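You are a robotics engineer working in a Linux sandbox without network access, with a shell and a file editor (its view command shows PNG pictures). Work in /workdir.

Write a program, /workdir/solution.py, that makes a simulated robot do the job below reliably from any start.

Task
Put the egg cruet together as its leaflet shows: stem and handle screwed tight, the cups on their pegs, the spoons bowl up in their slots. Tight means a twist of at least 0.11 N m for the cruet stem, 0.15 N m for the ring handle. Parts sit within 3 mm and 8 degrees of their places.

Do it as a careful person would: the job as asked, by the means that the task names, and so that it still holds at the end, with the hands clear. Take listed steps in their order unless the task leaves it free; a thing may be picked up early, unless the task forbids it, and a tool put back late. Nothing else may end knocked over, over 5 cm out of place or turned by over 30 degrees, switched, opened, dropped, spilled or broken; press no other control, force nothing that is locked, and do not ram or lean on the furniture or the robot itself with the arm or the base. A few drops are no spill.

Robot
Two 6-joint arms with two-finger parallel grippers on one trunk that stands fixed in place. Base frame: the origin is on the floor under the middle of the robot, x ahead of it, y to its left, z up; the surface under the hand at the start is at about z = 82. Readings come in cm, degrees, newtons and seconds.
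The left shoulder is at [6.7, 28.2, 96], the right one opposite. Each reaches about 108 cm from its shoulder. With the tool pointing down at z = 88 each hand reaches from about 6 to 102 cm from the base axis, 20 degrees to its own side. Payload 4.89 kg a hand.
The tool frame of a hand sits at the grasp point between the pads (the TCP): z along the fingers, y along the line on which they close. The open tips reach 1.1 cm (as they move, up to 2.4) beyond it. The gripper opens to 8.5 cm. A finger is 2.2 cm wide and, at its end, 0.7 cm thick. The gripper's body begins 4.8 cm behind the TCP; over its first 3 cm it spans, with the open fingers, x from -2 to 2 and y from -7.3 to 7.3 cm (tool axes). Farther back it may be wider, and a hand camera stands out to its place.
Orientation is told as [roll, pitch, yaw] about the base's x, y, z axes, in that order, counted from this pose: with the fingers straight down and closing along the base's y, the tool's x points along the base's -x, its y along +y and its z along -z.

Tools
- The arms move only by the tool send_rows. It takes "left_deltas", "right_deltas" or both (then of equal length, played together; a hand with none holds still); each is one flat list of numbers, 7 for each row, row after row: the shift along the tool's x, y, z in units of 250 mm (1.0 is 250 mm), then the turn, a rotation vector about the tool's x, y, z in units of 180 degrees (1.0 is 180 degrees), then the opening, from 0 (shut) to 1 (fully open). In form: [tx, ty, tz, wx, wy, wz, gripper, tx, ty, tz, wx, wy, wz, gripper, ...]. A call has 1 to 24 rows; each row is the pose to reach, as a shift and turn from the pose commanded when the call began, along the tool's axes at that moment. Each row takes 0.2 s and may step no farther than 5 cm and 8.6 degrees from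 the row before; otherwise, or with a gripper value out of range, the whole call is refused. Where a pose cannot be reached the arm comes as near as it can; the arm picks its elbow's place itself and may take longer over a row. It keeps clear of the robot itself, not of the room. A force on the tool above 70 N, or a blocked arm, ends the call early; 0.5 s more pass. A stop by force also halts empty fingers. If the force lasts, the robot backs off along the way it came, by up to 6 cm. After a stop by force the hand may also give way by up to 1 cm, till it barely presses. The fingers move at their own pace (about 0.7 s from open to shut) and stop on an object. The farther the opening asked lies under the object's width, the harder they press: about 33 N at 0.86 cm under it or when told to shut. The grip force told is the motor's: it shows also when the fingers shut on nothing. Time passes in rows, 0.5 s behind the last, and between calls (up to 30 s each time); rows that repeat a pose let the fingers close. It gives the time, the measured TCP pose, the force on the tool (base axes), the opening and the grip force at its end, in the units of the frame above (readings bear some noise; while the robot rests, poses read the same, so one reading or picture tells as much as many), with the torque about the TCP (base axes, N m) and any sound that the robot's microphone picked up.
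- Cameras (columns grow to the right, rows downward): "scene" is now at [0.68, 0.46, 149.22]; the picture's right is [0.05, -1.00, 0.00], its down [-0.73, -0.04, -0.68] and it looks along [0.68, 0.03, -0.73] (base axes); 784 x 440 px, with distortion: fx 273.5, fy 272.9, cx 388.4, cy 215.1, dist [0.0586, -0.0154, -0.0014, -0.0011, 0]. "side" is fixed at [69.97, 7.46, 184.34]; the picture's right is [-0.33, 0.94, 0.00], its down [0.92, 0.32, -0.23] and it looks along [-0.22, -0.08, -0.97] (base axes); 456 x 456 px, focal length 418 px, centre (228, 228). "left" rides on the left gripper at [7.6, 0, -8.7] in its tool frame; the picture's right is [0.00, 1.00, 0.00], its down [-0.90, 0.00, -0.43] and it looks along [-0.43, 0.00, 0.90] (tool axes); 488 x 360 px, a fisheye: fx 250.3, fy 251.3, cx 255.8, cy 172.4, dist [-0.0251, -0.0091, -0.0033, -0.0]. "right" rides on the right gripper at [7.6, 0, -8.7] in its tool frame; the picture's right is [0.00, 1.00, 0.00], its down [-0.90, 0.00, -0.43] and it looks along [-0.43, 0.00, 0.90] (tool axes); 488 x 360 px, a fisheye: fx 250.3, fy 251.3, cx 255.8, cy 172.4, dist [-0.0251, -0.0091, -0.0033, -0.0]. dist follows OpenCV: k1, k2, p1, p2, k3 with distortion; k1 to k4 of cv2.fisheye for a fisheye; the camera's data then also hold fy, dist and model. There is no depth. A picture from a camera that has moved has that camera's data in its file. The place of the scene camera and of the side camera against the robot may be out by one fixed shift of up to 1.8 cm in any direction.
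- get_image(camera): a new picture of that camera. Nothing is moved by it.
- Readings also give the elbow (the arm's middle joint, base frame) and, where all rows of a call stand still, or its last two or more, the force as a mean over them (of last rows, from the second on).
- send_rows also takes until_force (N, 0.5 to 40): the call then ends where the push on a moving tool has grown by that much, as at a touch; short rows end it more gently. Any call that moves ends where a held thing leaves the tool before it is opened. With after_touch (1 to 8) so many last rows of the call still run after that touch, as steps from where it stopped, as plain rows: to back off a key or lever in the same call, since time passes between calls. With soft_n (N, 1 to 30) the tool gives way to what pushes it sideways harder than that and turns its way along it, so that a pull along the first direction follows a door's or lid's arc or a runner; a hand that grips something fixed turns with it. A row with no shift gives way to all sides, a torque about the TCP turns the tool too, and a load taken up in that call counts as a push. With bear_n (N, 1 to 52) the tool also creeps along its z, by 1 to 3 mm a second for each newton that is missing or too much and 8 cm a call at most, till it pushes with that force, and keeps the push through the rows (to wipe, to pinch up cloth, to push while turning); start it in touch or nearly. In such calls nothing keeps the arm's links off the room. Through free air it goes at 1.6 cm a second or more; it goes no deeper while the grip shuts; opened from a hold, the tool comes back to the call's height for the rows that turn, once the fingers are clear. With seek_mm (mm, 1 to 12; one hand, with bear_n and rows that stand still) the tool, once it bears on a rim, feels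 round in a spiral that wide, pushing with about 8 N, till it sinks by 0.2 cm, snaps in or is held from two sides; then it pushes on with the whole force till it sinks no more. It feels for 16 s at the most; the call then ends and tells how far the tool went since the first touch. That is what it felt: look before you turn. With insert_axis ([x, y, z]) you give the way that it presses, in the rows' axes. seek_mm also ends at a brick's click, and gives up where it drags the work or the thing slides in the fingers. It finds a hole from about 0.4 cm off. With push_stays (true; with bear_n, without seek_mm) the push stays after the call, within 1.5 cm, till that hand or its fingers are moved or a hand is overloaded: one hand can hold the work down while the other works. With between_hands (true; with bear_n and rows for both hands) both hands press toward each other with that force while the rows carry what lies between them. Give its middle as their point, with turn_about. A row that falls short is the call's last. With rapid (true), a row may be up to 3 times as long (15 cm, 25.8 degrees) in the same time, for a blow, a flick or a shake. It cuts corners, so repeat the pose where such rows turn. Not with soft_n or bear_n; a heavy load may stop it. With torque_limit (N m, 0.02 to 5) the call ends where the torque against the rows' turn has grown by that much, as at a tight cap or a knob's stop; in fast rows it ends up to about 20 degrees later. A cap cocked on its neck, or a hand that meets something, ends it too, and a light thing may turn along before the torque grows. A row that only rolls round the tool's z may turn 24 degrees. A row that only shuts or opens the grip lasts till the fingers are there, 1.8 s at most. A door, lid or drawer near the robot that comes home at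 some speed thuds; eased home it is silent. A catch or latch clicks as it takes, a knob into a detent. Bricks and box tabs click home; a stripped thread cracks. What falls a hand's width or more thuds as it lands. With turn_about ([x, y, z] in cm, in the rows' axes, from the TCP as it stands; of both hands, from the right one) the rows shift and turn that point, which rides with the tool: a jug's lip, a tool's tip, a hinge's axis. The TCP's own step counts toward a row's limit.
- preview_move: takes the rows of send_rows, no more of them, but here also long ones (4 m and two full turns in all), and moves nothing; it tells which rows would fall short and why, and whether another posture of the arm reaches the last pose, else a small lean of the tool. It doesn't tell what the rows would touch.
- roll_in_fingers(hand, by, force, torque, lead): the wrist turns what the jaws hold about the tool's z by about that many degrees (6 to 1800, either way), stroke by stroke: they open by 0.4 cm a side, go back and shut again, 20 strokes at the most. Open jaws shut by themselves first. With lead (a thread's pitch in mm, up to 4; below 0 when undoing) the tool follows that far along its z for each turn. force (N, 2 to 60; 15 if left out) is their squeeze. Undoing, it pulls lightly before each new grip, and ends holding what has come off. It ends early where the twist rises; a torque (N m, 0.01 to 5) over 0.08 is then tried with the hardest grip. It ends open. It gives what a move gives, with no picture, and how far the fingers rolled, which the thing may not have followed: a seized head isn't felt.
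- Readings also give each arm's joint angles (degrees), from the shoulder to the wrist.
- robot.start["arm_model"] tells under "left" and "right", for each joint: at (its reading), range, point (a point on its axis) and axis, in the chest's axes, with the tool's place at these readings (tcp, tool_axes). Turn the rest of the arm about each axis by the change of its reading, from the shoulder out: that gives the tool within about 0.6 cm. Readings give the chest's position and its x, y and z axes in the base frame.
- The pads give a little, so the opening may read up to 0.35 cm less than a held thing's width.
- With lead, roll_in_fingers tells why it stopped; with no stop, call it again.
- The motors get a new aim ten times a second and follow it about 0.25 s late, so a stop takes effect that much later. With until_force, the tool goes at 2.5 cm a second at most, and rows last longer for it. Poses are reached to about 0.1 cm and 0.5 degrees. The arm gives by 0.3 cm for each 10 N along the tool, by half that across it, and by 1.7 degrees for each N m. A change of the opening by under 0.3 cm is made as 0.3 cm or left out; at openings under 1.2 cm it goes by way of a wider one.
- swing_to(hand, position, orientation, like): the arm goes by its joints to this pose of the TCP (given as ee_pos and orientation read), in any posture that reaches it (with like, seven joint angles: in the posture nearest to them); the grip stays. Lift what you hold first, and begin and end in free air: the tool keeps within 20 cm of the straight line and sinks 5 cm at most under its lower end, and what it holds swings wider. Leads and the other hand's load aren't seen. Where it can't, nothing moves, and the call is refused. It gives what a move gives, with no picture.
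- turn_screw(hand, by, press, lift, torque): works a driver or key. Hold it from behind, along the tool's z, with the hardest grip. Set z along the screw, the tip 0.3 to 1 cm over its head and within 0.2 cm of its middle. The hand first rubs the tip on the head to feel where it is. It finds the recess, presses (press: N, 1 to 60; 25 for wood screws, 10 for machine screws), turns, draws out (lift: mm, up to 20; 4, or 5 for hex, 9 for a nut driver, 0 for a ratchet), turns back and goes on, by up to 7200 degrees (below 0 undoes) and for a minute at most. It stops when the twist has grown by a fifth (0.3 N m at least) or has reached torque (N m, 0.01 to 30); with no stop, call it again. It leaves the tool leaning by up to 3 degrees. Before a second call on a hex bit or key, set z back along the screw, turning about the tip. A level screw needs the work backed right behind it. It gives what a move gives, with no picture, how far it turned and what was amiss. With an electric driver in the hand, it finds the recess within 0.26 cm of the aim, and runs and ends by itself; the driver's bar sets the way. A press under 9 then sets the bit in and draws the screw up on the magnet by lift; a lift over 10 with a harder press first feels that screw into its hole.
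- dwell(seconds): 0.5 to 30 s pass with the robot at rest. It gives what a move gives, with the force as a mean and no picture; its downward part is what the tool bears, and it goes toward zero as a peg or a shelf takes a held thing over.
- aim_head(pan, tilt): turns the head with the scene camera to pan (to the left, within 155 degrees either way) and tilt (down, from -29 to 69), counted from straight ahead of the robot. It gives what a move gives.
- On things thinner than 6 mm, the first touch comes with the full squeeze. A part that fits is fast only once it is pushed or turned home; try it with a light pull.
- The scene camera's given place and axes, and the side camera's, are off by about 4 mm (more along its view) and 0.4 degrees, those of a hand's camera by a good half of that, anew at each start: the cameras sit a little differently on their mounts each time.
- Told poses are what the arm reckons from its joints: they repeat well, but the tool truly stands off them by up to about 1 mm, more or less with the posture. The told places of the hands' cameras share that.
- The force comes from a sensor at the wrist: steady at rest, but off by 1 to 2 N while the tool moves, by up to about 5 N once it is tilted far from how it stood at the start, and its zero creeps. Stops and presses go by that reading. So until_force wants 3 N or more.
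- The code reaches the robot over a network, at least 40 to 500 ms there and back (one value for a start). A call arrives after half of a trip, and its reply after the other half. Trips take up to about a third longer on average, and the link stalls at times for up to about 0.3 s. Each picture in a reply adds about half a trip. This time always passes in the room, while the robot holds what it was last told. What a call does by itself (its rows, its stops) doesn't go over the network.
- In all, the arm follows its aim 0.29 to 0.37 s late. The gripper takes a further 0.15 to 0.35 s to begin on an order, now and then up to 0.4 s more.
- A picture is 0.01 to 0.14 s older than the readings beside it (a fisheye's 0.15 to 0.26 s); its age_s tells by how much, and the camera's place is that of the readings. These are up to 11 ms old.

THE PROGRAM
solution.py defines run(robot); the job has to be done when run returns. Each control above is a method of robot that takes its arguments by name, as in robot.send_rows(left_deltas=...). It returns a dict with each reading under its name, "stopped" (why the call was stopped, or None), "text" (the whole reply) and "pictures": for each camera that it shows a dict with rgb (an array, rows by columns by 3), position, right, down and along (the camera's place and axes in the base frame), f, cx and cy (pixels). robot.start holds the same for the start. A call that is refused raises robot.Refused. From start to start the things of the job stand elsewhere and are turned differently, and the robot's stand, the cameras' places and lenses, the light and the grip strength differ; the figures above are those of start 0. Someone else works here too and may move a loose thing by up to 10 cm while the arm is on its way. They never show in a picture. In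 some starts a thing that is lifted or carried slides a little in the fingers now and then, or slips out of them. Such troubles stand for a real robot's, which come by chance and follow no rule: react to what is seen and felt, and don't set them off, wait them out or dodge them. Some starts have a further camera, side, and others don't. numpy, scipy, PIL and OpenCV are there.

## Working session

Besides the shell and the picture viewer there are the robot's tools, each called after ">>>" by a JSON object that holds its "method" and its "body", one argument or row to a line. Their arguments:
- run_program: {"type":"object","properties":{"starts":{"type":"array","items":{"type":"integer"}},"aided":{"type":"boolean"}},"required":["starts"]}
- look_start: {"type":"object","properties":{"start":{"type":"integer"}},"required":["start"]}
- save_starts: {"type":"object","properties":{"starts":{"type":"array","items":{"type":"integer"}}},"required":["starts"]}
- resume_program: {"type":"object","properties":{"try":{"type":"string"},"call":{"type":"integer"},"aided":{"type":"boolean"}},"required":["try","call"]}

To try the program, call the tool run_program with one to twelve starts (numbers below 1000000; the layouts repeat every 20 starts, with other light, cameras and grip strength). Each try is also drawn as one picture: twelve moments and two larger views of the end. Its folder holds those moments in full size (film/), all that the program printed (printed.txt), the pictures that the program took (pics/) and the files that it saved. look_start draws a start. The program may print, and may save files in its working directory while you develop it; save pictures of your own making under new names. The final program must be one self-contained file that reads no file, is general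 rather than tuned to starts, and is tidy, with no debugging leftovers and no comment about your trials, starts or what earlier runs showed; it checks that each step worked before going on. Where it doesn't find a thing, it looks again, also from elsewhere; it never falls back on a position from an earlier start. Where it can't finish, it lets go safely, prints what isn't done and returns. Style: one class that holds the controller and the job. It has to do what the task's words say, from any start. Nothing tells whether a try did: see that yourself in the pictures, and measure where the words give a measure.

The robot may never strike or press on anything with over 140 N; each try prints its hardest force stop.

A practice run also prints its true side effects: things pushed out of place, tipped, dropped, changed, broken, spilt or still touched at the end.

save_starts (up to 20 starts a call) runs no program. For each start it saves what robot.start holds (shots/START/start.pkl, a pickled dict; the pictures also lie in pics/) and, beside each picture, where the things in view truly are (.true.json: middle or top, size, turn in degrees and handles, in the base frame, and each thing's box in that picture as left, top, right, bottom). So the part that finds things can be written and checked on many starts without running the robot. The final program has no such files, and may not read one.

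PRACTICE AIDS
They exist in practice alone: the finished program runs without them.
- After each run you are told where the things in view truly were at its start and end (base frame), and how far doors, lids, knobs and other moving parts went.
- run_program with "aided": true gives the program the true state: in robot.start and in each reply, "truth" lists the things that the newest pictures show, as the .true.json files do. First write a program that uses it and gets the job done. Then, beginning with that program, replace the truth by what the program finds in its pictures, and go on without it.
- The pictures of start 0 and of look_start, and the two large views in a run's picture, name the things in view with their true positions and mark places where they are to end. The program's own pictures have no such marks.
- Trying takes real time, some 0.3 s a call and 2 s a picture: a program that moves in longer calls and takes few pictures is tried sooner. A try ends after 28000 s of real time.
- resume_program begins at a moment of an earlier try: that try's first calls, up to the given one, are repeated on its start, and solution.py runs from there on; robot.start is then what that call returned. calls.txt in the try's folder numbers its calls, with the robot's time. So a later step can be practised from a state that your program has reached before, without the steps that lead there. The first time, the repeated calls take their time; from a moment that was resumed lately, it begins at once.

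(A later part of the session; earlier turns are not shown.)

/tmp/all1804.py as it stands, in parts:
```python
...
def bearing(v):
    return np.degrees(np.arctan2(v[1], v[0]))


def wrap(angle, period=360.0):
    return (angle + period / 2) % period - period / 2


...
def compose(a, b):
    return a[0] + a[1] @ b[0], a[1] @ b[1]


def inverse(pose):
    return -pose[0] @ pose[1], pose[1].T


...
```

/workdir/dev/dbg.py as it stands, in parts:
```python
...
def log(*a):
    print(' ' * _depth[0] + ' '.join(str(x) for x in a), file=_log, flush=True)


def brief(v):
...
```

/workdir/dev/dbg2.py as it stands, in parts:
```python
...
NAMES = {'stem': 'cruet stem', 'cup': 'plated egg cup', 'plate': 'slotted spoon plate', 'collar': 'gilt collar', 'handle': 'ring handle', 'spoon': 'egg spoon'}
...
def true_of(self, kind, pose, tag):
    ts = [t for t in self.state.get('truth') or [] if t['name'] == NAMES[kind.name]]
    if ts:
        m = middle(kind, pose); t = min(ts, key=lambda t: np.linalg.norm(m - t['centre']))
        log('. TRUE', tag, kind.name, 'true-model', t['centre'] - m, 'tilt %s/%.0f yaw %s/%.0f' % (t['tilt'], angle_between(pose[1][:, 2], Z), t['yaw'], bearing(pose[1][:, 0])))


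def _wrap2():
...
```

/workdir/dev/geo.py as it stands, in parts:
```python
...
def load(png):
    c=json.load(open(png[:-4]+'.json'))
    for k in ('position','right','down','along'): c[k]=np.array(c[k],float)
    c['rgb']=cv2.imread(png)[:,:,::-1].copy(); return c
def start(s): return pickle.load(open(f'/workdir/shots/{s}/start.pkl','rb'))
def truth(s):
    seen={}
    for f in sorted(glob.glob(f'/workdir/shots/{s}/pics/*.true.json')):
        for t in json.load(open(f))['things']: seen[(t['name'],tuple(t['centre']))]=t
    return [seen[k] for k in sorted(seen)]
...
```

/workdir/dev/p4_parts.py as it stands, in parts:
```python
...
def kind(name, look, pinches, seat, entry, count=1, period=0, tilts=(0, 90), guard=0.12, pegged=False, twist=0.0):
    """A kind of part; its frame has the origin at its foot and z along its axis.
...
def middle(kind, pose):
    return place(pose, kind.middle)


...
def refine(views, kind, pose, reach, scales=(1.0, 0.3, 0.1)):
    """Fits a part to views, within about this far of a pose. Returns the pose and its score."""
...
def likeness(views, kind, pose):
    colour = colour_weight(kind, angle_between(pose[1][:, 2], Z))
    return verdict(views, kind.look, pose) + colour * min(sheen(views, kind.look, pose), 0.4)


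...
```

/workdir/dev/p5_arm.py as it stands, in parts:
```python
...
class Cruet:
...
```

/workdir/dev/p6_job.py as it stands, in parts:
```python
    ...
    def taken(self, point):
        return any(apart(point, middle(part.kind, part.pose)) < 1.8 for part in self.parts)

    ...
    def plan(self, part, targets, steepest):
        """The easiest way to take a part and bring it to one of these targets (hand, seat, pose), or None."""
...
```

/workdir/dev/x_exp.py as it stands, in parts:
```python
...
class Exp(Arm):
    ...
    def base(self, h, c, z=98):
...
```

```bash
cd /workdir/dev; sed -n 1,290p p6_job.py
```

```text
    # ------------------------------------------------------------ finding the parts

    def missing(self, kind):
        return kind.count - sum(part.kind is kind for part in self.parts)

    def seated(self, *kinds):
        return [part for part in self.parts if part.seat is not None and any(part.kind is kind for kind in kinds)]

    def forget(self, part):
        self.parts = [other for other in self.parts if other is not part]
        self.lost.insert(0, at_height(middle(part.kind, part.pose), TABLE + 2))

    def spot(self, x, y, z=3.0):
        """A point given from where the base stood at first: away from the robot, to its left, over the table."""
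        return place(self.bench, np.array([x, y, z], float))

    def nearer_hand(self, point):
        return "left" if place(inverse(self.bench), point)[1] > 0 else "right"

    def scan(self, spots, distance):
        """Pictures of some spots from several sides, with the area that they cover."""
        hand = self.nearer_hand(spots[0])
        views = [view for i, spot in enumerate(spots)
                 for view in self.observe(hand, spot, distance, SIDE[hand] * (-1) ** i * np.array([-55, 0, 55]))]
        return Record(views=views, centre=np.mean(spots, 0), half=np.ptp(spots, axis=0)[:2] / 2 + 0.5 * distance)

    def detect(self, area, kind, tilt):
        """Where a part may rest at this tilt in a scanned area, as (score, pose). A place that has misled counts for less."""
        if len(area.views) < 2 or not self.missing(kind):
            return []
        base, racked = self.base["right"][0], kind is SPOON and not tilt
        known = [place(part.pose, part.kind.look.skin) for part in self.parts]
        farthest, finds = 11.5 if kind is CUP else 9.0, []
        for on_base in (False, True)[:1 + (apart(area.centre, base) < 12 and not racked)]:
            views = without(area.views, known + [self.fixtures["base"]] * (not on_base))
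            maps = plan_maps(views, area.centre, area.half)
            grid = np.dstack(np.broadcast_arrays(maps.xs[None], maps.ys[:, None], base[2]))
            x, y, _ = np.moveaxis(place(inverse(self.bench), grid), -1, 0)
            maps.barred = (x > farthest + 0.3) | (np.abs(y) > 48) | ((np.linalg.norm(grid - base, axis=2) < 9) != on_base)
            heights = (BASE_HEIGHT,) if on_base else (RACK_HEIGHT,) if racked else (0.0, BOARD_HEIGHT)
            for pose in candidates(views, maps, kind, tilt, heights, self.missing(kind) + (11 if tilt else 4)):
                point = middle(kind, pose)
                if place(inverse(self.bench), point)[0] < farthest:
                    bonus = 0.08 * (not colour_weight(kind, tilt)) - 0.03 * sum(apart(point, lost) < 2 for lost in self.lost)
                    finds.append((likeness(views, kind, pose) + bonus, pose))
        return finds

    def taken(self, point):
        return any(apart(point, middle(part.kind, part.pose)) < 1.8 for part in self.parts)

    def note(self, kind, finds, enough):
        """Takes the best finds for the missing parts, as far as they score enough."""
        for score, pose in sorted(finds, key=lambda find: -find[0]):
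            if score >= enough and self.missing(kind) and not self.taken(middle(kind, pose)):
                self.parts.append(Record(kind=kind, pose=pose, seat=None, tight=False))

    def examine(self, kind, doubts):
        """Takes a close look at these places, one by one, while a part of this kind is missing."""
        seen, finds = [], []
        for point in doubts:
            if self.missing(kind) and len(seen) < 4 and not self.taken(point) and all(apart(point, other) > 5 for other in seen):
                seen.append(point)
                area = self.scan([point], CLOSE)
                for tilt in kind.tilts:
                    finds += self.detect(area, kind, tilt)
                    self.note(kind, finds, 0.58)
        self.note(kind, finds, 0.45)

    def survey(self, spots, distance, kinds):
        """Looks over some spots. Forgets loose parts that are gone from there and notes the missing ones that it finds.

        What lies, or is doubtful from afar, gets a close look.
        """
        area = self.scan(spots, distance)
        for part in list(self.parts):
            if part.seat is None and len(area.views) > 1 and min(apart(part.pose[0], spot) for spot in spots) < 7:
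                if likeness(area.views, part.kind, refine(area.views, part.kind, part.pose, 0.4, (1.0, 0.3))[0]) < 0.22:
                    self.forget(part)
        for kind in kinds:
            finds = self.detect(area, kind, 0)
            self.note(kind, finds, 0.53)
            if kind is SPOON:
                self.note_rack()
            finds = [(score + 0.1, pose) for score, pose in finds if score > 0.36]
            finds += [find for tilt in kind.tilts[1:] for find in self.detect(area, kind, tilt) if find[0] > 0.3]
            self.examine(kind, [middle(kind, pose) for _, pose in sorted(finds, key=lambda find: -find[0])])

    def note_rack(self):
        """Squares up the spoons that hang in their rack, and notes the rack round them."""
        spoons = [part for part in self.parts if part.kind is SPOON and part.seat is None and standing(part.pose)]
        if len(spoons) > 1:
            first, *_, last = sorted((at_height(part.pose[0], TABLE + RACK_HEIGHT) for part in spoons), key=lambda p: p[1])
            for part in spoons:
                part.pose = at_height(part.pose[0], first[2]), turn(Z, bearing(last - first))
            if not self.seated(SPOON):
                self.fixtures["rack"] = rack_round(first, last)

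    def take_stock(self):
        """Looks over the board and the tray on the two sides of the base."""
        self.survey([self.spot(-1, 21), self.spot(-1, 33)], 30, (PLATE, STEM, SPOON, HANDLE, COLLAR))
        self.note_rack()
        self.survey([self.spot(-1, -21), self.spot(-1, -33)], 30, [CUP])

    def hunt(self, kind):
        """Looks for a part where one was last seen, then all over the work place."""
        count = self.missing(kind)
        areas = [[point] for point in self.lost[:2]]
        for x in (2, -18):
            for side in ((-1, 1) if kind is CUP else (1, -1)):
                areas += [[self.spot(x, side * y) for y in ys] for ys in ((20, 36), (4,))]
        for spots in areas:
            self.survey(spots, 27, [kind])
            if self.missing(kind) < count:
                return
        raise Setback(f"a {kind.name} is not to be found")

    def inspect(self):
        """Measures the cruet anew, as it may have slid or turned, and forgets the parts that are not on their seats."""
        base = self.base[self.busy]
        hand = min(HANDS, key=lambda hand: apart(base[0], SHOULDER[hand]) - 4 * (hand == self.busy))
        base, seated = self.base[hand], self.seated(*STEPS)
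        bodies = [Record(**{**vars(part.kind.look.bodies[0]), "at": place(inverse(base), part.pose[0])})
                  for part in self.seated(STEM, CUP, PLATE)]
        views = self.observe(hand, base[0] + (5 if self.seated(PLATE) else 0) * Z, 26, [-75, 0, 75])
        pose = locate_base(views, shape(BASE.bodies + bodies), base)
        if not pose:
            raise Setback("the cruet is not to be seen")
        change = compose(pose, inverse(base))
        self.base = {hand: compose(change, self.base[hand]) for hand in HANDS}
        self.fixtures["base"] = place(pose, BASE.skin)
        top = max(part.kind.seat for part in seated) if seated else None
        for part in seated:
            part.pose = compose(change, part.pose)
            if part.kind.count > 1 or (part.kind.seat == top and not part.tight):
                if not self.shown(views, part):
                    self.forget(part)

    def shown(self, views, part):
        pose = refine(views, part.kind, part.pose, 0.2, (1.0, 0.3))[0]
        return max(likeness([view], part.kind, pose) for view in views) > 0.3

    # ------------------------------------------------------------ planning

    def strain(self, room, hand, pose, width, back, lift, bound=np.inf):
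        """What speaks against working at a pose that is left backward or upward; infinite from the bound on."""
        arm = posture(hand, pose)
        cost = ((angle_between(pose[1][:, 2], -Z) / 20) ** 2 + (arm.roll / 130) ** 4 + 0.5 * max(0.0, 4 - arm.spare)
                + 0.015 * apart(pose[0], SHOULDER[hand]) + 0.2 * (hand != self.busy))
        cost += 3 * sum(hand == other and apart(pose[0], point) < 2 and np.allclose(pose[1], axes, atol=0.35)
                        for other, (point, axes) in self.tried)
        gap = 1.2
        for near in (pose, backed(pose, back / 2), backed(pose, back), raised(pose, lift / 2), raised(pose, lift)):
            if cost + 3 * (1.2 - gap) >= bound or gap < 0.25:
                return np.inf
            gap = min(gap, self.clearance(room, hand, near, width))
        return cost + 3 * (1.2 - gap) if gap >= 0.25 else np.inf

    def plan(self, part, targets, steepest):
        """The easiest way to take a part and bring it to one of these targets (hand, seat, pose), or None."""
        kind, room = part.kind, self.room(part)
        best, bound, puts = None, 30.0, {}
        for grasp in grasps(kind, part.pose, steepest):
            width, back = grasp.pinch.opening, stand_off(kind, grasp.hold)
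            picks = {hand: self.strain(room, hand, compose(part.pose, grasp.hold), width, back, self.lift(part), bound)
                     for hand in HANDS}
            for hand, seat, target in targets:
                if picks[hand] < bound:
                    put = compose(target, grasp.hold)
                    key = hand, width, *np.round(put[0], 1), *np.round(put[1].ravel(), 2)
                    if key not in puts:
                        lift = 2.2 + (0 if seat is None else kind.entry)
                        above = lowest_tip(put, grasp.pinch.width) > TABLE + 0.05
                        puts[key] = self.strain(room, hand, put, width, back, lift, bound) if above else np.inf
                    if picks[hand] + puts[key] < bound:
                        bound = picks[hand] + puts[key]
                        best = Record(hand=hand, part=part, grasp=grasp, seat=seat, target=target, cost=bound)
        return best

    def lift(self, part):
        """How far a part has to be lifted to be free."""
        sunk = part.seat is not None or (part.kind.pegged and standing(part.pose))
        return 2.2 + (max(part.kind.entry, 1.2) if sunk else 0)

    def seats(self, kind, only=None):
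        """The free places on the cruet for this kind of part, or only this one, as targets."""
        free = set(range(kind.count)).difference(part.seat for part in self.seated(kind))
        targets = []
        for hand, base in self.base.items():
            for seat in free if only is None else [only]:
                out = heading(60 * seat + 30 * (kind is SPOON))
                point = kind.seat * Z + out * (PEG_CIRCLE if kind is CUP else SLOT_CIRCLE if kind is SPOON else 0)
                spins = [bearing(out) - 90] if kind is SPOON else range(30, 390, 60 if kind is PLATE else 15)
                targets += [(hand, seat, compose(base, (point, turn(Z, spin)))) for spin in spins]
        return targets

    def free_spot(self, part):
        """A place on the bare table in front of the base."""
        room = self.room(part)
        return max((self.spot(-20, y, 0) for y in (0, -8, 8, -16, 16)),
                   key=lambda spot: min(room.query(spot)[0], 10.0) - 0.01 * abs(spot[1]))

    def stands(self, part):
        """Targets on the bare table, upright."""
        spot = self.free_spot(part)
        return [(hand, None, resting(part.kind, spot, turn(Z, yaw))) for hand in HANDS for yaw in range(0, 360, 15)]

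    def beds(self, part, onward):
        """Targets on the bare table, lying so that the part is easily brought on to these others from there."""
        spot, pose = self.free_spot(part), part.pose
        found = []
        for yaw in range(0, 360, 30):
            part.pose = resting(part.kind, spot, tipped(yaw, part.kind.tilts[1]))
            plan = self.plan(part, onward, 65)
            if plan:
                found.append((plan.cost, part.pose))
        part.pose = pose
        least = min((cost for cost, _ in found), default=0)
        return [(hand, None, bed) for cost, bed in found if cost < least + 1.5 for hand in HANDS]

    def choose(self, part):
        """A plan that brings a loose part to its seat or a stage nearer to it, or None."""
        kind, seats = part.kind, self.seats(part.kind)
        onward = seats if kind is SPOON else self.stands(part)
        if standing(part.pose):
            plan = self.plan(part, seats, 32)
        else:
            plan = self.plan(part, onward, 65)
        if (not plan or plan.cost > 17) and apart(middle(kind, part.pose), self.free_spot(part)) > 3:
            if not standing(part.pose):
                plan = self.plan(part, self.beds(part, onward), 50) or plan
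            elif kind is not SPOON:
                plan = plan or self.plan(part, onward, 50)
        return plan

    def make_way(self, spoon):
        """A plan that passes a seated spoon on to a farther slot, to free one that this spoon can be brought to."""
        for other in self.seated(SPOON):
            plan = self.plan(other, self.seats(SPOON), 32)
            if plan:
                pose, other.pose = other.pose, plan.target
                helps = self.plan(spoon, self.seats(SPOON, other.seat), 65)
                other.pose = pose
                if helps:
                    return plan
        return None

    def fetch(self, kind):
        """Brings one more part of this kind to its seat, or a stage nearer to it."""
        loose = sorted((part for part in self.parts if part.kind is kind and part.seat is None),
                       key=lambda part: (not standing(part.pose), abs(part.pose[0][1] - self.bench[0][1])))
        if not loose:
            return self.hunt(kind)
        plan = next(filter(None, map(self.choose, loose)), None) or (kind is SPOON and self.make_way(loose[0]))
        return self.carry(plan) if plan else self.rake(loose[0])

    # ------------------------------------------------------------ handling the parts

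    def confirm(self, views, part, reach):
        """The pose at which these views show a part; it is forgotten if they do not show it."""
        kind = part.kind
        point, axes = refine(views, kind, part.pose, reach)[0] if views else part.pose
        if not views or likeness(views, kind, (point, axes)) < 0.25 or likeness(views[-1:], kind, (point, axes)) < 0.15:
            self.forget(part)
            raise Setback(f"the {kind.name} is not where it was")
        if kind is SPOON and standing(part.pose):
            return at_height(point, part.pose[0][2]), part.pose[1]
        floors = (BASE_HEIGHT,) if apart(point, self.base["right"][0]) < 9 else (0.0, BOARD_HEIGHT)
        gap = min(TABLE + np.array(floors) - place((point, axes), kind.look.skin)[:, 2].min(), key=abs)
        return point + Z * gap * (abs(gap) < 0.45), axes

    def plan_rake(self, part):
        """The best stroke that draws a part into the open: (hand, the tool's pose at its start, the shift), or None."""
        room, skin, centre = self.room(part), place(part.pose, part.kind.look.skin), middle(part.kind, part.pose)
        best, bound = None, np.inf
        for way in map(heading, range(0, 360, 15)):
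            gaps = [room.query(skin + way * length)[0].min() for length in np.linspace(0, RAKE, 10)]
            if min(gaps[1:]) < min(gaps[0] - 0.05, 0.3):
                continue
            freedom = 2 * min(room.query(centre + RAKE * way + 6 * Z)[0], 8.0) + 2 * min(gaps[-1], 2.0)
            hook = centre + way * (((skin - centre) @ way).min() - 1.4)
            for hand in HANDS:
                for yaw in bearing(self.bench[1][:, 0]) + np.array([0, -25, 25, -50, 50]):
                    if part.kind is HANDLE:
                        hook = place(part.pose, HANDLE.look.bodies[1].at) - 0.3 * heading(yaw)
                    axes = pointing(yaw, 30 if part.kind is HANDLE else 18)
                    start = at_height(hook, skin[:, 2].min() + 0.2) - axes @ [1.1, 0, tip_reach(0)], axes
                    cost = max(self.strain(room, hand, (start[0] + way * length, axes), 0.0, 4, 0, bound + freedom)
                               for length in (0, RAKE / 2, RAKE)) - freedom
                    if cost < bound:
```

```bash
cd /workdir/dev; sed -n 290,530p p6_job.py; cat dbg.py dbg2.py all.sh mk.sh go2.sh
```

```text
                    if cost < bound:
                        best, bound = (hand, start, RAKE * way), cost
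        return best

    def rake(self, part):
        """Draws a part that cannot be gripped where it lies into the open, with the tips of the shut fingers."""
        kind = part.kind
        part.pose = self.confirm(self.scan([middle(kind, part.pose)], CLOSE).views, part, 0.5)
        stroke = None if kind.pegged and standing(part.pose) else self.plan_rake(part)
        if stroke:
            hand, start, way = stroke
            self.travel(hand, backed(start, 4), 0.1)
            self.move(hand, start, step=0.4, until_force=4)
            self.move(hand, (self.aim[hand][0] + way, start[1]), step=0.4, until_force=7)
            self.move(hand, backed(self.aim[hand], 4), step=1.5)
        self.forget(part)
        if not stroke:
            raise Setback(f"no way to take the {kind.name}")
        self.examine(kind, [middle(kind, part.pose) + way])

    def carry(self, plan):
        """Takes a part, sets it down as planned and looks whether it stays there."""
        hand, part = plan.hand, plan.part
        self.tried.append((hand, compose(part.pose, plan.grasp.hold)))
        self.take(plan)
        self.lower(plan)
        self.grip(hand, plan.grasp.pinch.opening)
        self.held, self.tried = None, []
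        part.pose, part.seat = plan.target, plan.seat
        self.move(hand, backed(self.aim[hand], stand_off(part.kind, plan.hold)), step=2.5)
        if part.seat is None:
            self.confirm([self.look(hand)], part, 0.3)
        elif not self.shown([self.look(hand)], part):
            self.inspect()

    def approach(self, hand, part, grasp):
        """Measures a part from two sides and puts the open fingers round it."""
        kind, opening = part.kind, grasp.pinch.opening
        pose = compose(part.pose, grasp.hold)
        yaw, back = lean_and_yaw(hand, pose)[1], stand_off(kind, grasp.hold)
        aside = yaw - np.copysign(70, yaw - lean_and_yaw(hand, self.aim[hand])[1])
        views = self.observe(hand, place(part.pose, Z * grasp.pinch.height), CLOSE, [aside])
        self.travel(hand, backed(pose, back), opening)
        part.pose = self.confirm(views + [self.look(hand)], part, 0.5)
        pose = compose(part.pose, hold_of(kind, part.pose, grasp))
        if self.move(hand, backed(pose, back - 0.8), pose, step=0.5, until_force=5):
            if np.linalg.norm(self.pose(hand)[0] - pose[0]) > 0.4:
                self.move(hand, backed(pose, back))
                self.forget(part)
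                raise Setback(f"the fingers met something at the {kind.name}")

    def take(self, plan):
        """Grips a part and lifts it free. The plan's hold is then the tool's pose in the part's frame."""
        hand, part, pinch = plan.hand, plan.part, plan.grasp.pinch
        self.approach(hand, part, plan.grasp)
        if abs(self.grip(hand, 0.0) - pinch.width) > 0.35:
            self.grip(hand, pinch.opening)
            self.move(hand, backed(self.aim[hand], stand_off(part.kind, plan.grasp.hold)), step=2.5)
            self.forget(part)
            raise Setback(f"the fingers missed the {part.kind.name}")
        point, axes = compose(inverse(part.pose), self.pose(hand))
        plan.hold = point + axes[:, 1] * ((Z * pinch.height - point) @ axes[:, 1]), axes
        self.held, lift, part.seat = plan, self.lift(part), None
        self.move(hand, raised(self.aim[hand], lift), step=1.5)

    def check_hold(self, view, plan):
        """Corrects the hold by the hand's picture: the part may have slid down or swivelled between the pads."""
        kind, pinch, tool = plan.part.kind, plan.grasp.pinch, self.pose(plan.hand)
        if not self.holds(plan):
            raise Setback(f"the {kind.name} has left the fingers")
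        point, axes = compose(tool, inverse(plan.hold))
        found = []
        for slid in np.arange(0.0, 2.1, 0.5):
            swivels = [swing(axis, 2, axes[:, 2] * pinch.height + slid * Z) for axis in (tool[1][:, 1], np.cross(tool[1][:, 1], Z))]
            found.append(fit([view], kind.look, (point - slid * Z, axes), [shift(Z, 0.25), *swivels[:1 + (kind is SPOON)]]))
        pose, score = max(found, key=lambda candidate: candidate[1])
        if score < found[0][1] + 0.08:
            pose = found[0][0]
        slid = point[2] - pose[0][2]
        if kind is SPOON or slid > 0.3:
            plan.hold = compose(inverse(pose if kind is SPOON else (point - slid * Z, axes)), tool)

    def holds(self, plan):
        return self.reading(plan.hand, "gripper_width") > 0.3 * plan.grasp.pinch.width

    def slot_seen(self, view, target, aside):
        """A spoon's target as this view shows the plate, shifted across the slot toward the camera."""
        point, axes = target
        out = axes[:, 1]
        plate = point - SLOT_CIRCLE * out + (PLATE.seat - SPOON.seat) * Z, turn(Z, bearing(out))
        seen, score = fit([view], PLATE.look, plate, [shift(X, 0.3), shift(Y, 0.3), swing(Z, 3)])
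        if score > 0.25:
            point = at_height(place(seen, SLOT_CIRCLE * X), point[2])
        return point + out * aside * np.sign((view.position - point) @ out), axes

    def lower(self, plan):
        """Brings the held part down onto its target. Where it stands on a rim, it feels round or tries beside it."""
        hand, kind = plan.hand, plan.part.kind
        entry = 0.0 if plan.seat is None else kind.entry
        slotted = kind is SPOON and entry > 0
        self.travel(hand, raised(compose(plan.target, plan.hold), entry + 2.2), held=plan.part, hold=plan.hold)
        heights = np.r_[np.arange(entry + 0.3, entry - 0.45, -0.16), np.arange(entry - 0.5, 0.5, -0.55),
                        np.arange(min(0.5, entry - 0.5), -0.5 if entry else -1.2, -0.16)]
        for aside in SLOT_TRIES if slotted else (0.0, 0.0):
            view = self.look(hand)
            self.check_hold(view, plan)
            point, axes = compose(self.slot_seen(view, plan.target, aside) if slotted else plan.target, plan.hold)
            within = 0.05 if slotted or kind is PLATE else 0.09
            self.steer(hand, (point + (entry + 0.45) * Z, axes), inverse(plan.hold)[0], within if entry else np.inf)
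            point = at_height(self.aim[hand][0], point[2])
            self.play(hand, [(point + height * Z, axes) for height in heights], until_force=4)
            home = point[2] + (min(0.6, entry / 2) if entry else np.inf)
            if self.pose(hand)[0][2] > home and not slotted:
                self.play(hand, [self.aim[hand]] * 2, bear_n=8, seek_mm=4, insert_axis=(-axes[2]).tolist())
            if self.pose(hand)[0][2] <= home:
                return
            self.move(hand, (point + (entry + 1.5) * Z, axes))
        raise Setback(f"the {kind.name} does not go onto its seat")

    def twist(self, hand, count):
        return np.mean([self.call("dwell", seconds=0.5)[f"{hand}_ft_torque"][2] for _ in range(count)])

    def screw(self, part):
        """Turns a seated part in half turns till it is snug, then in small steps till it has its twist.

        The hand presses down meanwhile, so that the loose base stays put, and centres itself anew after each stroke.
        """
        kind, pinch, room = part.kind, part.kind.pinches[0], self.room(part)
        hold = hold_of(kind, part.pose, Record(pinch=pinch, spin=0, lean=0))
        point, back = compose(part.pose, hold)[0], stand_off(kind, hold)
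        hand = min(HANDS, key=lambda hand: self.strain(
            room, hand, (point, pointing(posture(hand, (point, DOWN)).pan)), pinch.opening, back, 0))
        point = at_height(self.base[hand][0], point[2])
        last = posture(hand, (point, DOWN)).pan - 90
        yaw = last + (110 + wrap(bearing(part.pose[1][:, 0]) - last - 110, 180) if kind.period else 180)
        wide = 1.3 + 2 * np.abs(kind.look.skin[:, 0]).max()
        self.travel(hand, (point + back * Z, pointing(yaw)), wide)
        if self.move(hand, (point, pointing(yaw)), step=0.5, until_force=5):
            raise Setback(f"the fingers met something at the {kind.name}")
        zero, snug = self.twist(hand, 4), 0
        for _ in range(18):
            if abs(self.grip(hand, 0.0) - pinch.width) > 0.45:
                break
            first = self.pose(hand)[0]
            while yaw > last + (-50 if snug else 3) and not part.tight:
                here = self.aim[hand][0]
                if snug:
                    self.play(hand, [(here, pointing(yaw - 3.0))], bear_n=12)
                    twist = self.reading(hand, "ft_torque")[2] - zero
                    part.tight = twist > kind.twist - 0.04 and self.twist(hand, 3) - zero > kind.twist - 0.02
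                    snug -= twist < 0.06
                else:
                    steps = np.linspace(yaw, last, int(np.ceil((yaw - last) / 7.6)) + 1)[1:25]
                    snug = 8 * self.play(hand, [(here, pointing(step)) for step in steps], bear_n=8, torque_limit=0.1)
                yaw = lean_and_yaw(hand, self.aim[hand])[1]
                part.pose = part.pose[0], turn(Z, yaw)
            point = at_height((first + self.pose(hand)[0]) / 2, point[2])
            self.grip(hand, wide)
            if part.tight:
                part.pose = raised(part.pose, -0.35)
                self.move(hand, raised(self.aim[hand], back), step=2.5)
                return
            self.play(hand, [(point, pointing(yaw + step)) for step in np.r_[0:181:22.5, 180]])
            yaw += 180
        raise Setback(f"the {kind.name} does not come tight")

    # ------------------------------------------------------------ the job

    def undone(self):
        """The kinds of parts that are not yet as the leaflet shows, in its order."""
        return [kind for kind in STEPS if sum(part.tight or not kind.twist for part in self.seated(kind)) < kind.count]

    def advance(self, kind):
        if len(self.seated(kind)) < kind.count:
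            self.fetch(kind)
            if not self.undone():
                self.inspect()
        else:
            self.screw(self.seated(kind)[0])
            self.inspect()

    def set_aside(self, plan):
        """Lowers the held part to the bare table: as it stood or lay before, a spoon nearly flat."""
        part, pinch, room = plan.part, plan.grasp.pinch, self.room(plan.part)
        tips = (60, -60) if part.kind is SPOON and standing(part.pose) else (0,)
        spot = self.free_spot(part)
        targets = [resting(part.kind, spot, turn(Z, yaw) @ part.pose[1] @ turn(plan.hold[1][:, 1], tip))
                   for yaw in range(0, 360, 30) for tip in tips]
        plan.seat = None
        plan.target = min(targets, key=lambda target: self.strain(room, plan.hand, compose(target, plan.hold), pinch.opening, 4, 2))
        self.lower(plan)

    def recover(self):
        """Frees the hand after a setback, and looks the cruet over if the hand was at work on it."""
        hand, plan = self.busy, self.held
        at_cruet = apart(self.aim[hand][0], self.base[hand][0]) < 11
        if plan:
            if self.holds(plan):
                self.set_aside(plan)
            part, self.held = plan.part, None
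            part.pose = compose(self.pose(hand), inverse(plan.hold))
            if plan.seat is not None and apart(part.pose[0], plan.target[0]) < 1.0:
                part.pose, part.seat = plan.target, plan.seat
            else:
                self.forget(part)
        if self.opening[hand] == 0.0:
            self.grip(hand, float(self.reading(hand, "gripper_width")) + 1.5)
        self.move(hand, backed(self.aim[hand], 5.0), step=1.0, until_force=10)
        if at_cruet:
            self.inspect()

    def assemble(self):
        """Works through the leaflet, going on after setbacks as long as there is hope."""
        setbacks, troubled, stocked = 0, False, False
        for _ in range(90):
            try:
                if len(self.base) < len(HANDS):
                    self.find_base()
                elif troubled:
                    self.recover()
                elif setbacks >= 12 or not self.undone():
                    self.park(self.busy)
                    break
                elif not stocked:
                    stocked = True
                    self.take_stock()
                else:
                    self.advance(self.undone()[0])
                troubled = False
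            except Setback as setback:
                print("Setback:", setback)
                setbacks, troubled = setbacks + 1, not troubled or self.held is not None
                if setbacks > 15:
                    break
        left = ", ".join(kind.name for kind in self.undone())
        print(f"Not done: {left}." if left else "The cruet is put together.")


def run(robot):
    Cruet(robot).assemble()


# ---------------------------------------------------------------- DEV ONLY
import pickle, traceback, time, functools
np.set_printoptions(suppress=True, precision=2, linewidth=220)
_log = open('log.txt', 'w')
_depth = [0]; _n = [0]


def log(*a):
    print(' ' * _depth[0] + ' '.join(str(x) for x in a), file=_log, flush=True)


def brief(v):
    if isinstance(v, tuple) and len(v) == 2 and isinstance(v[1], np.ndarray) and v[1].shape == (3, 3):
        return '<%s z%s x%s>' % (v[0], v[1][:, 2], v[1][:, 0])
    if isinstance(v, Record):
        if hasattr(v, 'rgb'): return 'view%s' % getattr(v, 'n', '')
        if hasattr(v, 'kind') and hasattr(v, 'pose'): return '%s@%s' % (v.kind.name, brief(v.pose))
        if hasattr(v, 'name'): return v.name
        return '{' + ' '.join('%s=%s' % (k, brief(x)) for k, x in vars(v).items()) + '}'
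    if isinstance(v, (list, tuple)): return '[' + ','.join(brief(x) for x in v[:6]) + (',..%d' % len(v) if len(v) > 6 else '') + ']'
    if isinstance(v, float): return '%.2f' % v
    if isinstance(v, np.ndarray) and v.size > 9: return 'array'
    return str(v)[:90]


def _trace(name):
    f = getattr(Cruet, name)
    def g(self, *a, **k):
        log('>', name, 't=%.0f' % self.state['t'], *map(brief, a), *('%s=%s' % (x, brief(y)) for x, y in k.items())); _depth[0] += 1
        try:
            r = f(self, *a, **k)
        except Exception as e:
            log('!!', name, type(e).__name__, str(e)[:200])
            if not isinstance(e, Setback) and not hasattr(e, 'seen'): e.seen = 1; log(traceback.format_exc())
            raise
        finally:
            _depth[0] -= 1
        if r is not None: log(' =', brief(r))
        return r
    setattr(Cruet, name, g)


def _wrap():
    call, look = Cruet.call, Cruet.look
    def call2(self, control, **a):
        r = call(self, control, **a)
        h = next((k[:-7] for k in a if k.endswith('_deltas')), None)
        if h:
            o = {k: v for k, v in a.items() if not k.endswith('_deltas')}
            log('. t=%.1f %s n=%d %s' % (r['t'], h[0], len(a[h + '_deltas']) // 7, o or ''), r[h + '_ee_pos'], r[h + '_orientation'], 'F', r[h + '_wrist_force'], 'Tz', r[h + '_ft_torque'][2], 'w', r[h + '_gripper_width'], ('STOP ' + r['stopped'][:150]) if r['stopped'] else '')
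        for l in r['text'].split('\n'):
            if any(w in l.lower() for w in ('thud', 'crack', 'click', 'sound', 'short', 'first touch')): log('. TEXT', l[:200])
        return r
    def look2(self, hand):
        v = look(self, hand); _n[0] += 1; v.n = _n[0]
        d = {k: x for k, x in vars(v).items() if k not in ('field', 'valid', 'tints')}
        d.update(valid=np.packbits(v.valid > 0.5), tool=self.pose(hand), hand=hand, truth=self.state.get('truth'), t=self.state['t'], width=self.state[hand + '_gripper_width'])
        d['rgb'] = cv2.imencode('.png', v.rgb)[1]
        pickle.dump(d, open('v%03d.pkl' % v.n, 'wb')); log('. view', v.n, hand, 'share %.2f' % self.mount[hand].share if v.n < 12 else '')
        return v
    Cruet.call, Cruet.look = call2, look2
    for name, f in list(vars(Cruet).items()):
        if callable(f) and name not in QUIET and not name.startswith('_'): _trace(name)
    global fit
    fit0 = fit
    def fit(views, part, pose, freedoms, scales=(1.0, 0.3, 0.1)):
        r = fit0(views, part, pose, freedoms, scales)
        if len(scales) > 2: log('. fit', brief(views), brief(r[0]), 'moved', r[0][0] - pose[0], 'score %.2f' % r[1], match(views, part, r[0])[0])
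        return r


QUIET = {'ways', 'call', 'reading', 'pose', 'play', 'move', 'grip', 'room', 'fence', 'clearance', 'route', 'look', 'calibrate', 'strain', 'seats', 'travel', 'park', 'missing', 'spot', 'lift', 'undone', 'stands', 'free_spot', 'advance', 'observe', 'detect', 'confirm', 'check_hold'}
_wrap()


# ---------------------------------------------------------------- DEV ONLY: truth
NAMES = {'stem': 'cruet stem', 'cup': 'plated egg cup', 'plate': 'slotted spoon plate', 'collar': 'gilt collar', 'handle': 'ring handle', 'spoon': 'egg spoon'}
pickle_done = []


def true_of(self, kind, pose, tag):
    ts = [t for t in self.state.get('truth') or [] if t['name'] == NAMES[kind.name]]
    if ts:
        m = middle(kind, pose); t = min(ts, key=lambda t: np.linalg.norm(m - t['centre']))
        log('. TRUE', tag, kind.name, 'true-model', t['centre'] - m, 'tilt %s/%.0f yaw %s/%.0f' % (t['tilt'], angle_between(pose[1][:, 2], Z), t['yaw'], bearing(pose[1][:, 0])))


def _wrap2():
    confirm, check, assemble, detect = Cruet.confirm, Cruet.check_hold, Cruet.assemble, Cruet.detect
    def confirm2(self, views, part, reach):
        try:
            pose = confirm(self, views, part, reach)
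        except Setback:
            true_of(self, part.kind, part.pose, 'lost'); raise
        log('. likeness %.2f' % likeness(views, part.kind, pose))
        true_of(self, part.kind, pose, 'confirm'); return pose
    def check2(self, hand, part, pinch, hold):
        new = check(self, hand, part, pinch, hold)
        pickle.dump((part.kind.name, vars(pinch), hold), open('h%03d.pkl' % _n[0], 'wb'))
        true_of(self, part.kind, compose(self.pose(hand), inverse(hold)), 'hold0')
        if new is not hold: true_of(self, part.kind, compose(self.pose(hand), inverse(new)), 'hold1')
        return new
    def detect2(self, views, centre, half, kind, tilt, enough):
        n = len(self.parts); d = detect(self, views, centre, half, kind, tilt, enough)
        for p in self.parts[n:]:
            log('. found %.2f' % likeness(views, kind, p.pose), brief(p))
            ts = [t for t in self.robot.start.get('truth') or [] if t['name'] == NAMES[kind.name]]
            if ts: log('. off start truth %.2f' % min(np.linalg.norm(middle(kind, p.pose) - t['centre']) for t in ts))
        return d
    def assemble2(self):
        pickle.dump(self.robot.start.get('truth'), open('truth.pkl', 'wb'))
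        assemble(self)
    Cruet.confirm, Cruet.check_hold, Cruet.assemble, Cruet.detect = confirm2, check2, assemble2, detect2


_wrap2()


def _wrap3():
    stock = Cruet.take_stock
    def stock2(self):
        stock(self)
        pickle.dump(dict(parts=[(p.kind.name, p.pose) for p in self.parts], base=self.base, bench=self.bench, fixtures=self.fixtures, state={k: v for k, v in self.state.items() if k not in ('pictures', 'arm_model')}), open('stock.pkl', 'wb'))
    Cruet.take_stock = stock2


_wrap3()
cd /workdir/dev; ./mk.sh p1_head.py p2_geom.py p3_shape.py p4_parts.py p5_arm.py p6_job.py dbg.py dbg2.py "$@"; python3 -c "
import os; os.chdir('/tmp'); exec(open('/workdir/solution.py').read())"
#!/bin/bash
# mk.sh files... : concatenate into solution.py
cd /workdir/dev; cat "$@" | grep -v '^from geo' > ../solution.py
export OMP_NUM_THREADS=1 OPENBLAS_NUM_THREADS=1
(python3 $1 0 > /tmp/a.txt & python3 $1 1 > /tmp/b.txt; wait); cat /tmp/a.txt /tmp/b.txt | sort | grep -E "$2"
```

```bash
cd /workdir/dev; cat fake.py; cat L; cat off.py
```

```text
"""kinematic dry run of the planner on stored stocks"""
import sys, pickle, time, glob, os
open('/tmp/all%s.py'%os.getpid(),'w').write(''.join(open(f).read() for f in sorted(glob.glob("/workdir/dev/p[1-6]_*.py")))); exec(compile(open('/tmp/all%s.py'%os.getpid()).read(),'/tmp/all%s.py'%os.getpid(),'exec'))
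np.set_printoptions(suppress=True,precision=1,linewidth=200)
KK={k.name:k for k in STEPS}
class Robot:
    Refused=ValueError
    def __init__(s,state): s.start=state; s.s=dict(state); s.s['t']=0; s.s['stopped']=None
    def send_rows(s,**a):
        h='left' if 'left_deltas' in a else 'right'; R=np.reshape(a[h+'_deltas'],(-1,7)); assert len(R)<=24,len(R)
        p=np.array(s.s[h+'_ee_pos']); A=Rotation.from_euler('xyz',s.s[h+'_orientation'],degrees=True).as_matrix()@DOWN
        last=np.zeros(3),Rotation.identity()
        for r in R:
            q=r[:3]*25,Rotation.from_rotvec(r[3:6]*np.pi); w=(last[1].inv()*q[1]).as_rotvec(degrees=True)
            assert np.linalg.norm(q[0]-last[0])<=5 and np.linalg.norm(w)<=(24 if np.hypot(*w[:2])<.5 else 8.6),(w,q[0]-last[0]); last=q
        s.s[h+'_ee_pos']=p+A@last[0]; s.s[h+'_orientation']=Rotation.from_matrix(A@last[1].as_matrix()@DOWN).as_euler('xyz',degrees=True)
        s.s[h+'_gripper_width']=max(R[-1,6]*8.5,s.w); s.s['t']+=.2*len(R)+.7; s.s['stopped']='torque' if 'torque_limit' in a else None; s.s[h+'_ft_torque']=[0,0,.4 if R[-1,6]==0 else 0]
        return dict(s.s)
    def dwell(s,seconds):
        for h in HANDS: s.s[h+'_ft_torque']=[0,0,.4 if s.c.opening[h]==0 else 0]
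        return dict(s.s)
class Dry(Cruet):
    def look(s,h): return None
    def confirm(s,v,part,reach): return part.pose
    def check_hold(s,v,plan): pass
    def inspect(s): pass
    def shown(s,v,p): return True
    def slot_seen(s,v,t,a): return t
    def examine(s,kind,d): pass
    def rake(s,part):
        st=s.plan_rake(part); s.robot.w=0; Cruet.rake(s,part); s.out.append('RAKE %s %s %s yaw %.0f'%(part.kind.name,st[0][0],st[2],lean_and_yaw(st[0],st[1])[1]))
        part.pose=part.pose[0]+st[2]*.85,part.pose[1]; s.parts.append(part)
    def screw(s,part): s.robot.w=part.kind.pinches[0].width; Cruet.screw(s,part); s.out.append('screw '+s.busy[0])
    def carry(s,plan):
        part=plan.part; s.robot.w=plan.grasp.pinch.width; put=compose(plan.target,plan.grasp.hold)
        if plan.cost>5 or plan.seat is None: s.out.append('%s%s %s %.0f/%.0f c%.0f'%(part.kind.name[:2],('>' if part.seat is not None else '') if plan.seat is not None else '*' if standing(plan.target) else '_',plan.hand[0],plan.grasp.slant,angle_between(put[1][:,2],-Z),plan.cost))
        Cruet.carry(s,plan)
    def hunt(s,kind): raise RuntimeError('hunt '+kind.name)
def dry(run):
    S=pickle.load(open(f'/workdir/runs/{run}/stock.pkl','rb')); r=Robot(S['state']); r.w=0; c=Dry(r); r.c=c; c.out=[]
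    c.base,c.bench,c.fixtures=S['base'],S['bench'],S['fixtures']; c.busy='right'; parts=[(n,p) for n,p in S['parts'] if p[1][2,2]>.99 or not os.path.exists(f'/workdir/runs/{run}/close.pkl')]
    parts+=[(d[1],d[4]) for d in pickle.load(open('/workdir/dev/close_true.pkl','rb')) if d[0]==run]
    for t in pickle.load(open(f'/workdir/runs/{run}/truth.pkl','rb')) or []:
        if t['name']=='ring handle' and t['tilt']<5: parts=[x for x in parts if x[0]!='handle']+[('handle',(np.array(t['centre'])-2.9*Z,turn(Z,t['yaw'])))]
    parts+=[('cup',(c.spot(-14,-40,0),np.eye(3)))]*(6-sum(n=='cup' for n,p in parts))
    c.parts=[Record(kind=KK[n],pose=p,seat=None,tight=False) for n,p in parts]; c.note_rack(); t=time.time()
    try:
        for i in range(40):
            if c.undone(): c.advance(c.undone()[0])
    except (Setback,RuntimeError) as e: c.out.append('!!'+str(e))
    print(run[9:],'%.0fs cpu %.0f'%(c.state['t'],time.time()-t),'|'.join(c.out).replace('sp r 10/10','R').replace('sp l 10/10','L').replace('screw ','S'),flush=True); return c
if __name__=='__main__':
    R=[os.path.basename(r) for r in sorted(glob.glob('/workdir/runs/01[67]_*'))]
    for run in (R[int(sys.argv[1])::2] if len(sys.argv[1])==1 else sys.argv[1:]): dry(run)
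#!/usr/bin/env python3
"""L run t0 t1 [regex keep] [width]: condensed log"""
import sys,re
run=sys.argv[1]; t0=float(sys.argv[2]); t1=float(sys.argv[3]); keep=sys.argv[4] if len(sys.argv)>4 else '.'; W=int(sys.argv[5]) if len(sys.argv)>5 else 150
run=run if 'start' in run else run.replace('_','_start')
t=0
for l in open(f'/workdir/runs/{run}/log.txt'):
    l=l.strip(); m=re.search(r' t=([\d.]+)',l)
    if m: t=float(m[1])
    if not t0<=t<=t1 or 'ways' in l: continue
    if re.match(r'> (take|approach|lower|carry|plan) ',l): l=re.sub(r'(@<[^>]*>).*',r'\1',l)
    l=re.sub(r'(bite|width|opening)=\S+ ','',l); l=re.sub(r' spins=(range\([^)]*\)|\[[^\]]*\])','',l); l=re.sub(r'hold=<[^>]*> ','',l)
    l=re.sub(r'STOP stopped in row (\d+) \(\w+ hand\): the (\w+).*',r'STOP\1 \2',l); l=re.sub(r", 'insert_axis[^}]*",'',l)
    l=re.sub(r'\s+',' ',l.replace(', ',' ').replace("'",'')).replace('[ ','[').replace(' ]',']').replace('-0. ','0 ').replace('0. ','0 ').replace(' z[0 0 1.]','')
    if re.search(keep,l): print(l[:W])
"""offline helpers on top of the solution parts"""
import glob, json, pickle, os, sys, time
import geo
from geo import sheet, start, truth, load
for f in sorted(glob.glob("/workdir/dev/p[1-4]_*.py")): exec(compile(open(f).read(),f,'exec'))
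np.set_printoptions(suppress=True,precision=2,linewidth=200)
A0=np.array([[0,1,0],[-0.9028,0,-0.4301],[-0.4301,0,0.9028]]).T; A0/=np.linalg.norm(A0,axis=0)
TOLD={'left':np.array([7.5665,.0992,-8.5307]),'right':np.array([7.5688,.1203,-8.785])}
def cal_views(pics,hand,calpics=None,widths=None):
    V=[make_view(p) for p in pics]; calpics=calpics or pics
    v=moved(V[0],TOLD[hand],A0); v.rgb=np.median([p['rgb'] for p in calpics],0)
    m,q=calibrate_mount(v); out=[]
    for i,w in enumerate(V):
        R=w.axes@A0.T; p=w.position-R@TOLD[hand]; w=moved(w,p+R@m.position,R@m.axes); w.valid=open_area(m,8.5 if widths is None else widths[i]); w.field=w.field*w.valid[...,None]; w.tool=(p,R); out.append(w)
    return out
def run_views(run,hand,skip=1):
    fs=sorted(glob.glob(f'/workdir/runs/{run}/pics/*{hand}.png')); P=[load(f) for f in fs]
    return cal_views(P[skip:],hand,P)
def draw(view,part,pose,half=None,size=400,dots=True,centre=None):
    pts,_=outline(part,(view.position-pose[0])@pose[1]); u=project(view,pose[0]+pts@pose[1].T)
    c=(u.max(0)+u.min(0))/2 if centre is None else project(view,centre); half=half or (np.ptp(u,axis=0).max()/2+8); k=size/(2*half)
    im=cv2.warpAffine(view.rgb,np.array([[k,0,size/2-k*c[0]],[0,k,size/2-k*c[1]]]),(size,size),flags=cv2.INTER_CUBIC)
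    if dots:
        for p in (u-c)*k+size/2: cv2.circle(im,(int(round(p[0])),int(round(p[1]))),1,(0,255,255),-1)
    return im
def label(im,t): cv2.putText(im,str(t),(3,14),0,0.5,(255,0,255),1); return im
def lv(f):
    v=Record(**pickle.load(open(f,'rb'))); v.field=edge_field(v.rgb)*v.valid[...,None]; v.tints=metal_tints(v.rgb)*v.valid[...,None]; return v
def lvs(run,pat='*'): return [lv(f) for f in sorted(glob.glob(f'/workdir/runs/{run}/v[0-9][0-9][0-9]_{pat}.pkl'))]
def dv(run,n):
    d=pickle.load(open(f'/workdir/runs/{run}/v{n:03d}.pkl','rb')); v=Record(**d); v.rgb=cv2.imdecode(v.rgb,1)
    v.valid=np.unpackbits(v.valid).reshape(v.rgb.shape[:2]).astype(np.float32); v.field=edge_field(v.rgb)*v.valid[...,None]; v.tints=metal_tints(v.rgb)*v.valid[...,None]; return v
def dvs(run,ns=None):
    ns=ns or sorted(int(os.path.basename(f)[1:4]) for f in glob.glob(f'/workdir/runs/{run}/v[0-9][0-9][0-9].pkl'))
    return [dv(run,n) for n in ns]
def tr(run): return pickle.load(open(f'/workdir/runs/{run}/truth.pkl','rb'))
```

```bash
cd /workdir/dev; python3 - <<'E'
s=open('dbg.py').read()
s=s.replace("'confirm', 'check_hold'}","'confirm', 'check_hold', 'seated', 'taken', 'nearer_hand', 'holds', 'scan', 'note', 'choose', 'plan', 'shown', 'note_rack', 'twist'}")
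open('dbg.py','w').write(s)
s=open('dbg2.py').read()
a=s.index('def _wrap2'); b=s.index('_wrap2()\n\n\ndef _wrap3')
s=s[:a]+'''def _wrap2():
    confirm, check, assemble, note, shown, twist, inspect = Cruet.confirm, Cruet.check_hold, Cruet.assemble, Cruet.note, Cruet.shown, Cruet.twist, Cruet.inspect
    def confirm2(self, views, part, reach):
        try:
            pose = confirm(self, views, part, reach)
        except Setback:
            true_of(self, part.kind, part.pose, 'lost'); raise
        log('. likeness %.2f last %.2f' % (likeness(views, part.kind, pose), likeness(views[-1:], part.kind, pose)))
        true_of(self, part.kind, pose, 'confirm'); return pose
    def check2(self, view, plan):
        hold = plan.hold
        pickle.dump((plan.part.kind.name, vars(plan.grasp.pinch), hold), open('h%03d.pkl' % _n[0], 'wb'))
        true_of(self, plan.part.kind, compose(self.pose(plan.hand), inverse(hold)), 'hold0')
        check(self, view, plan)
        if plan.hold is not hold: true_of(self, plan.part.kind, compose(self.pose(plan.hand), inverse(plan.hold)), 'hold1')
    def note2(self, kind, finds, enough):
        n = len(self.parts); note(self, kind, finds, enough)
        ts = [t for t in (self.robot.start.get('truth') or []) + (self.state.get('truth') or []) if t['name'] == NAMES[kind.name]]
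        off = lambda pose: min([np.linalg.norm(middle(kind, pose) - t['centre']) for t in ts], default=-1)
        for p in self.parts[n:]:
            log('. found %.2f' % next(s for s, q in finds if q is p.pose), 'off %.2f' % off(p.pose), brief(p))
        rest = sorted(((s, q) for s, q in finds if not self.taken(middle(kind, q))), key=lambda f: -f[0])[:1]
        for s, q in rest: log('. next %s %.2f off %.2f' % (kind.name, s, off(q)), brief(q))
    def shown2(self, views, part):
        pose = refine(views, part.kind, part.pose, 0.2, (1.0, 0.3))[0]
        log('. shown', part.kind.name, part.seat, np.array([likeness([view], part.kind, pose) for view in views]))
        true_of(self, part.kind, part.pose, 'shown')
        return shown(self, views, part)
    def twist2(self, hand, count):
        r = twist(self, hand, count); log('. twist %.3f' % r); return r
    def inspect2(self):
        before = self.base['right']; inspect(self); after = self.base['right']
        t = next((t for t in self.state.get('truth') or [] if 'base' in t['name']), None)
        log('. base moved', after[0] - before[0], 'turned %.1f' % bearing((before[1].T @ after[1])[:, 0]), t and 'true-model %s yaw %.1f' % ((t['centre'] - after[0])[:2], wrap(t['yaw'] - bearing(after[1][:, 0]), 60)))
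    def assemble2(self):
        pickle.dump(self.robot.start.get('truth'), open('truth.pkl', 'wb'))
        assemble(self)
        print('t=%.0f' % self.state['t'])
    Cruet.confirm, Cruet.check_hold, Cruet.assemble, Cruet.note, Cruet.shown, Cruet.twist, Cruet.inspect = confirm2, check2, assemble2, note2, shown2, twist2, inspect2


'''+s[b:]
open('dbg2.py','w').write(s)
E
bash all.sh; python3 -c "
import pickle; print([ (t['name']) for t in pickle.load(open('/workdir/runs/017_start82/truth.pkl','rb'))]); print(pickle.load(open('/workdir/runs/017_start82/truth.pkl','rb'))[0])"; df -h /workdir | tail -1
```

```text
['plated egg cup', 'plated egg cup', 'plated egg cup', 'plated egg cup', 'plated egg cup', 'plated egg cup', 'slotted spoon plate', 'gilt collar', 'egg spoon', 'egg spoon', 'egg spoon', 'egg spoon', 'egg spoon', 'egg spoon', 'cruet stem', 'ring handle']
{'name': 'plated egg cup', 'centre': [73.7, -29.7, 85.6], 'size': [4.2, 4.0, 5.2], 'yaw': -86.0, 'tilt': 0, 'foot_top_z': [83.0, 88.2]}
/dev/vda        252G  2.5G   79G   4% /
```

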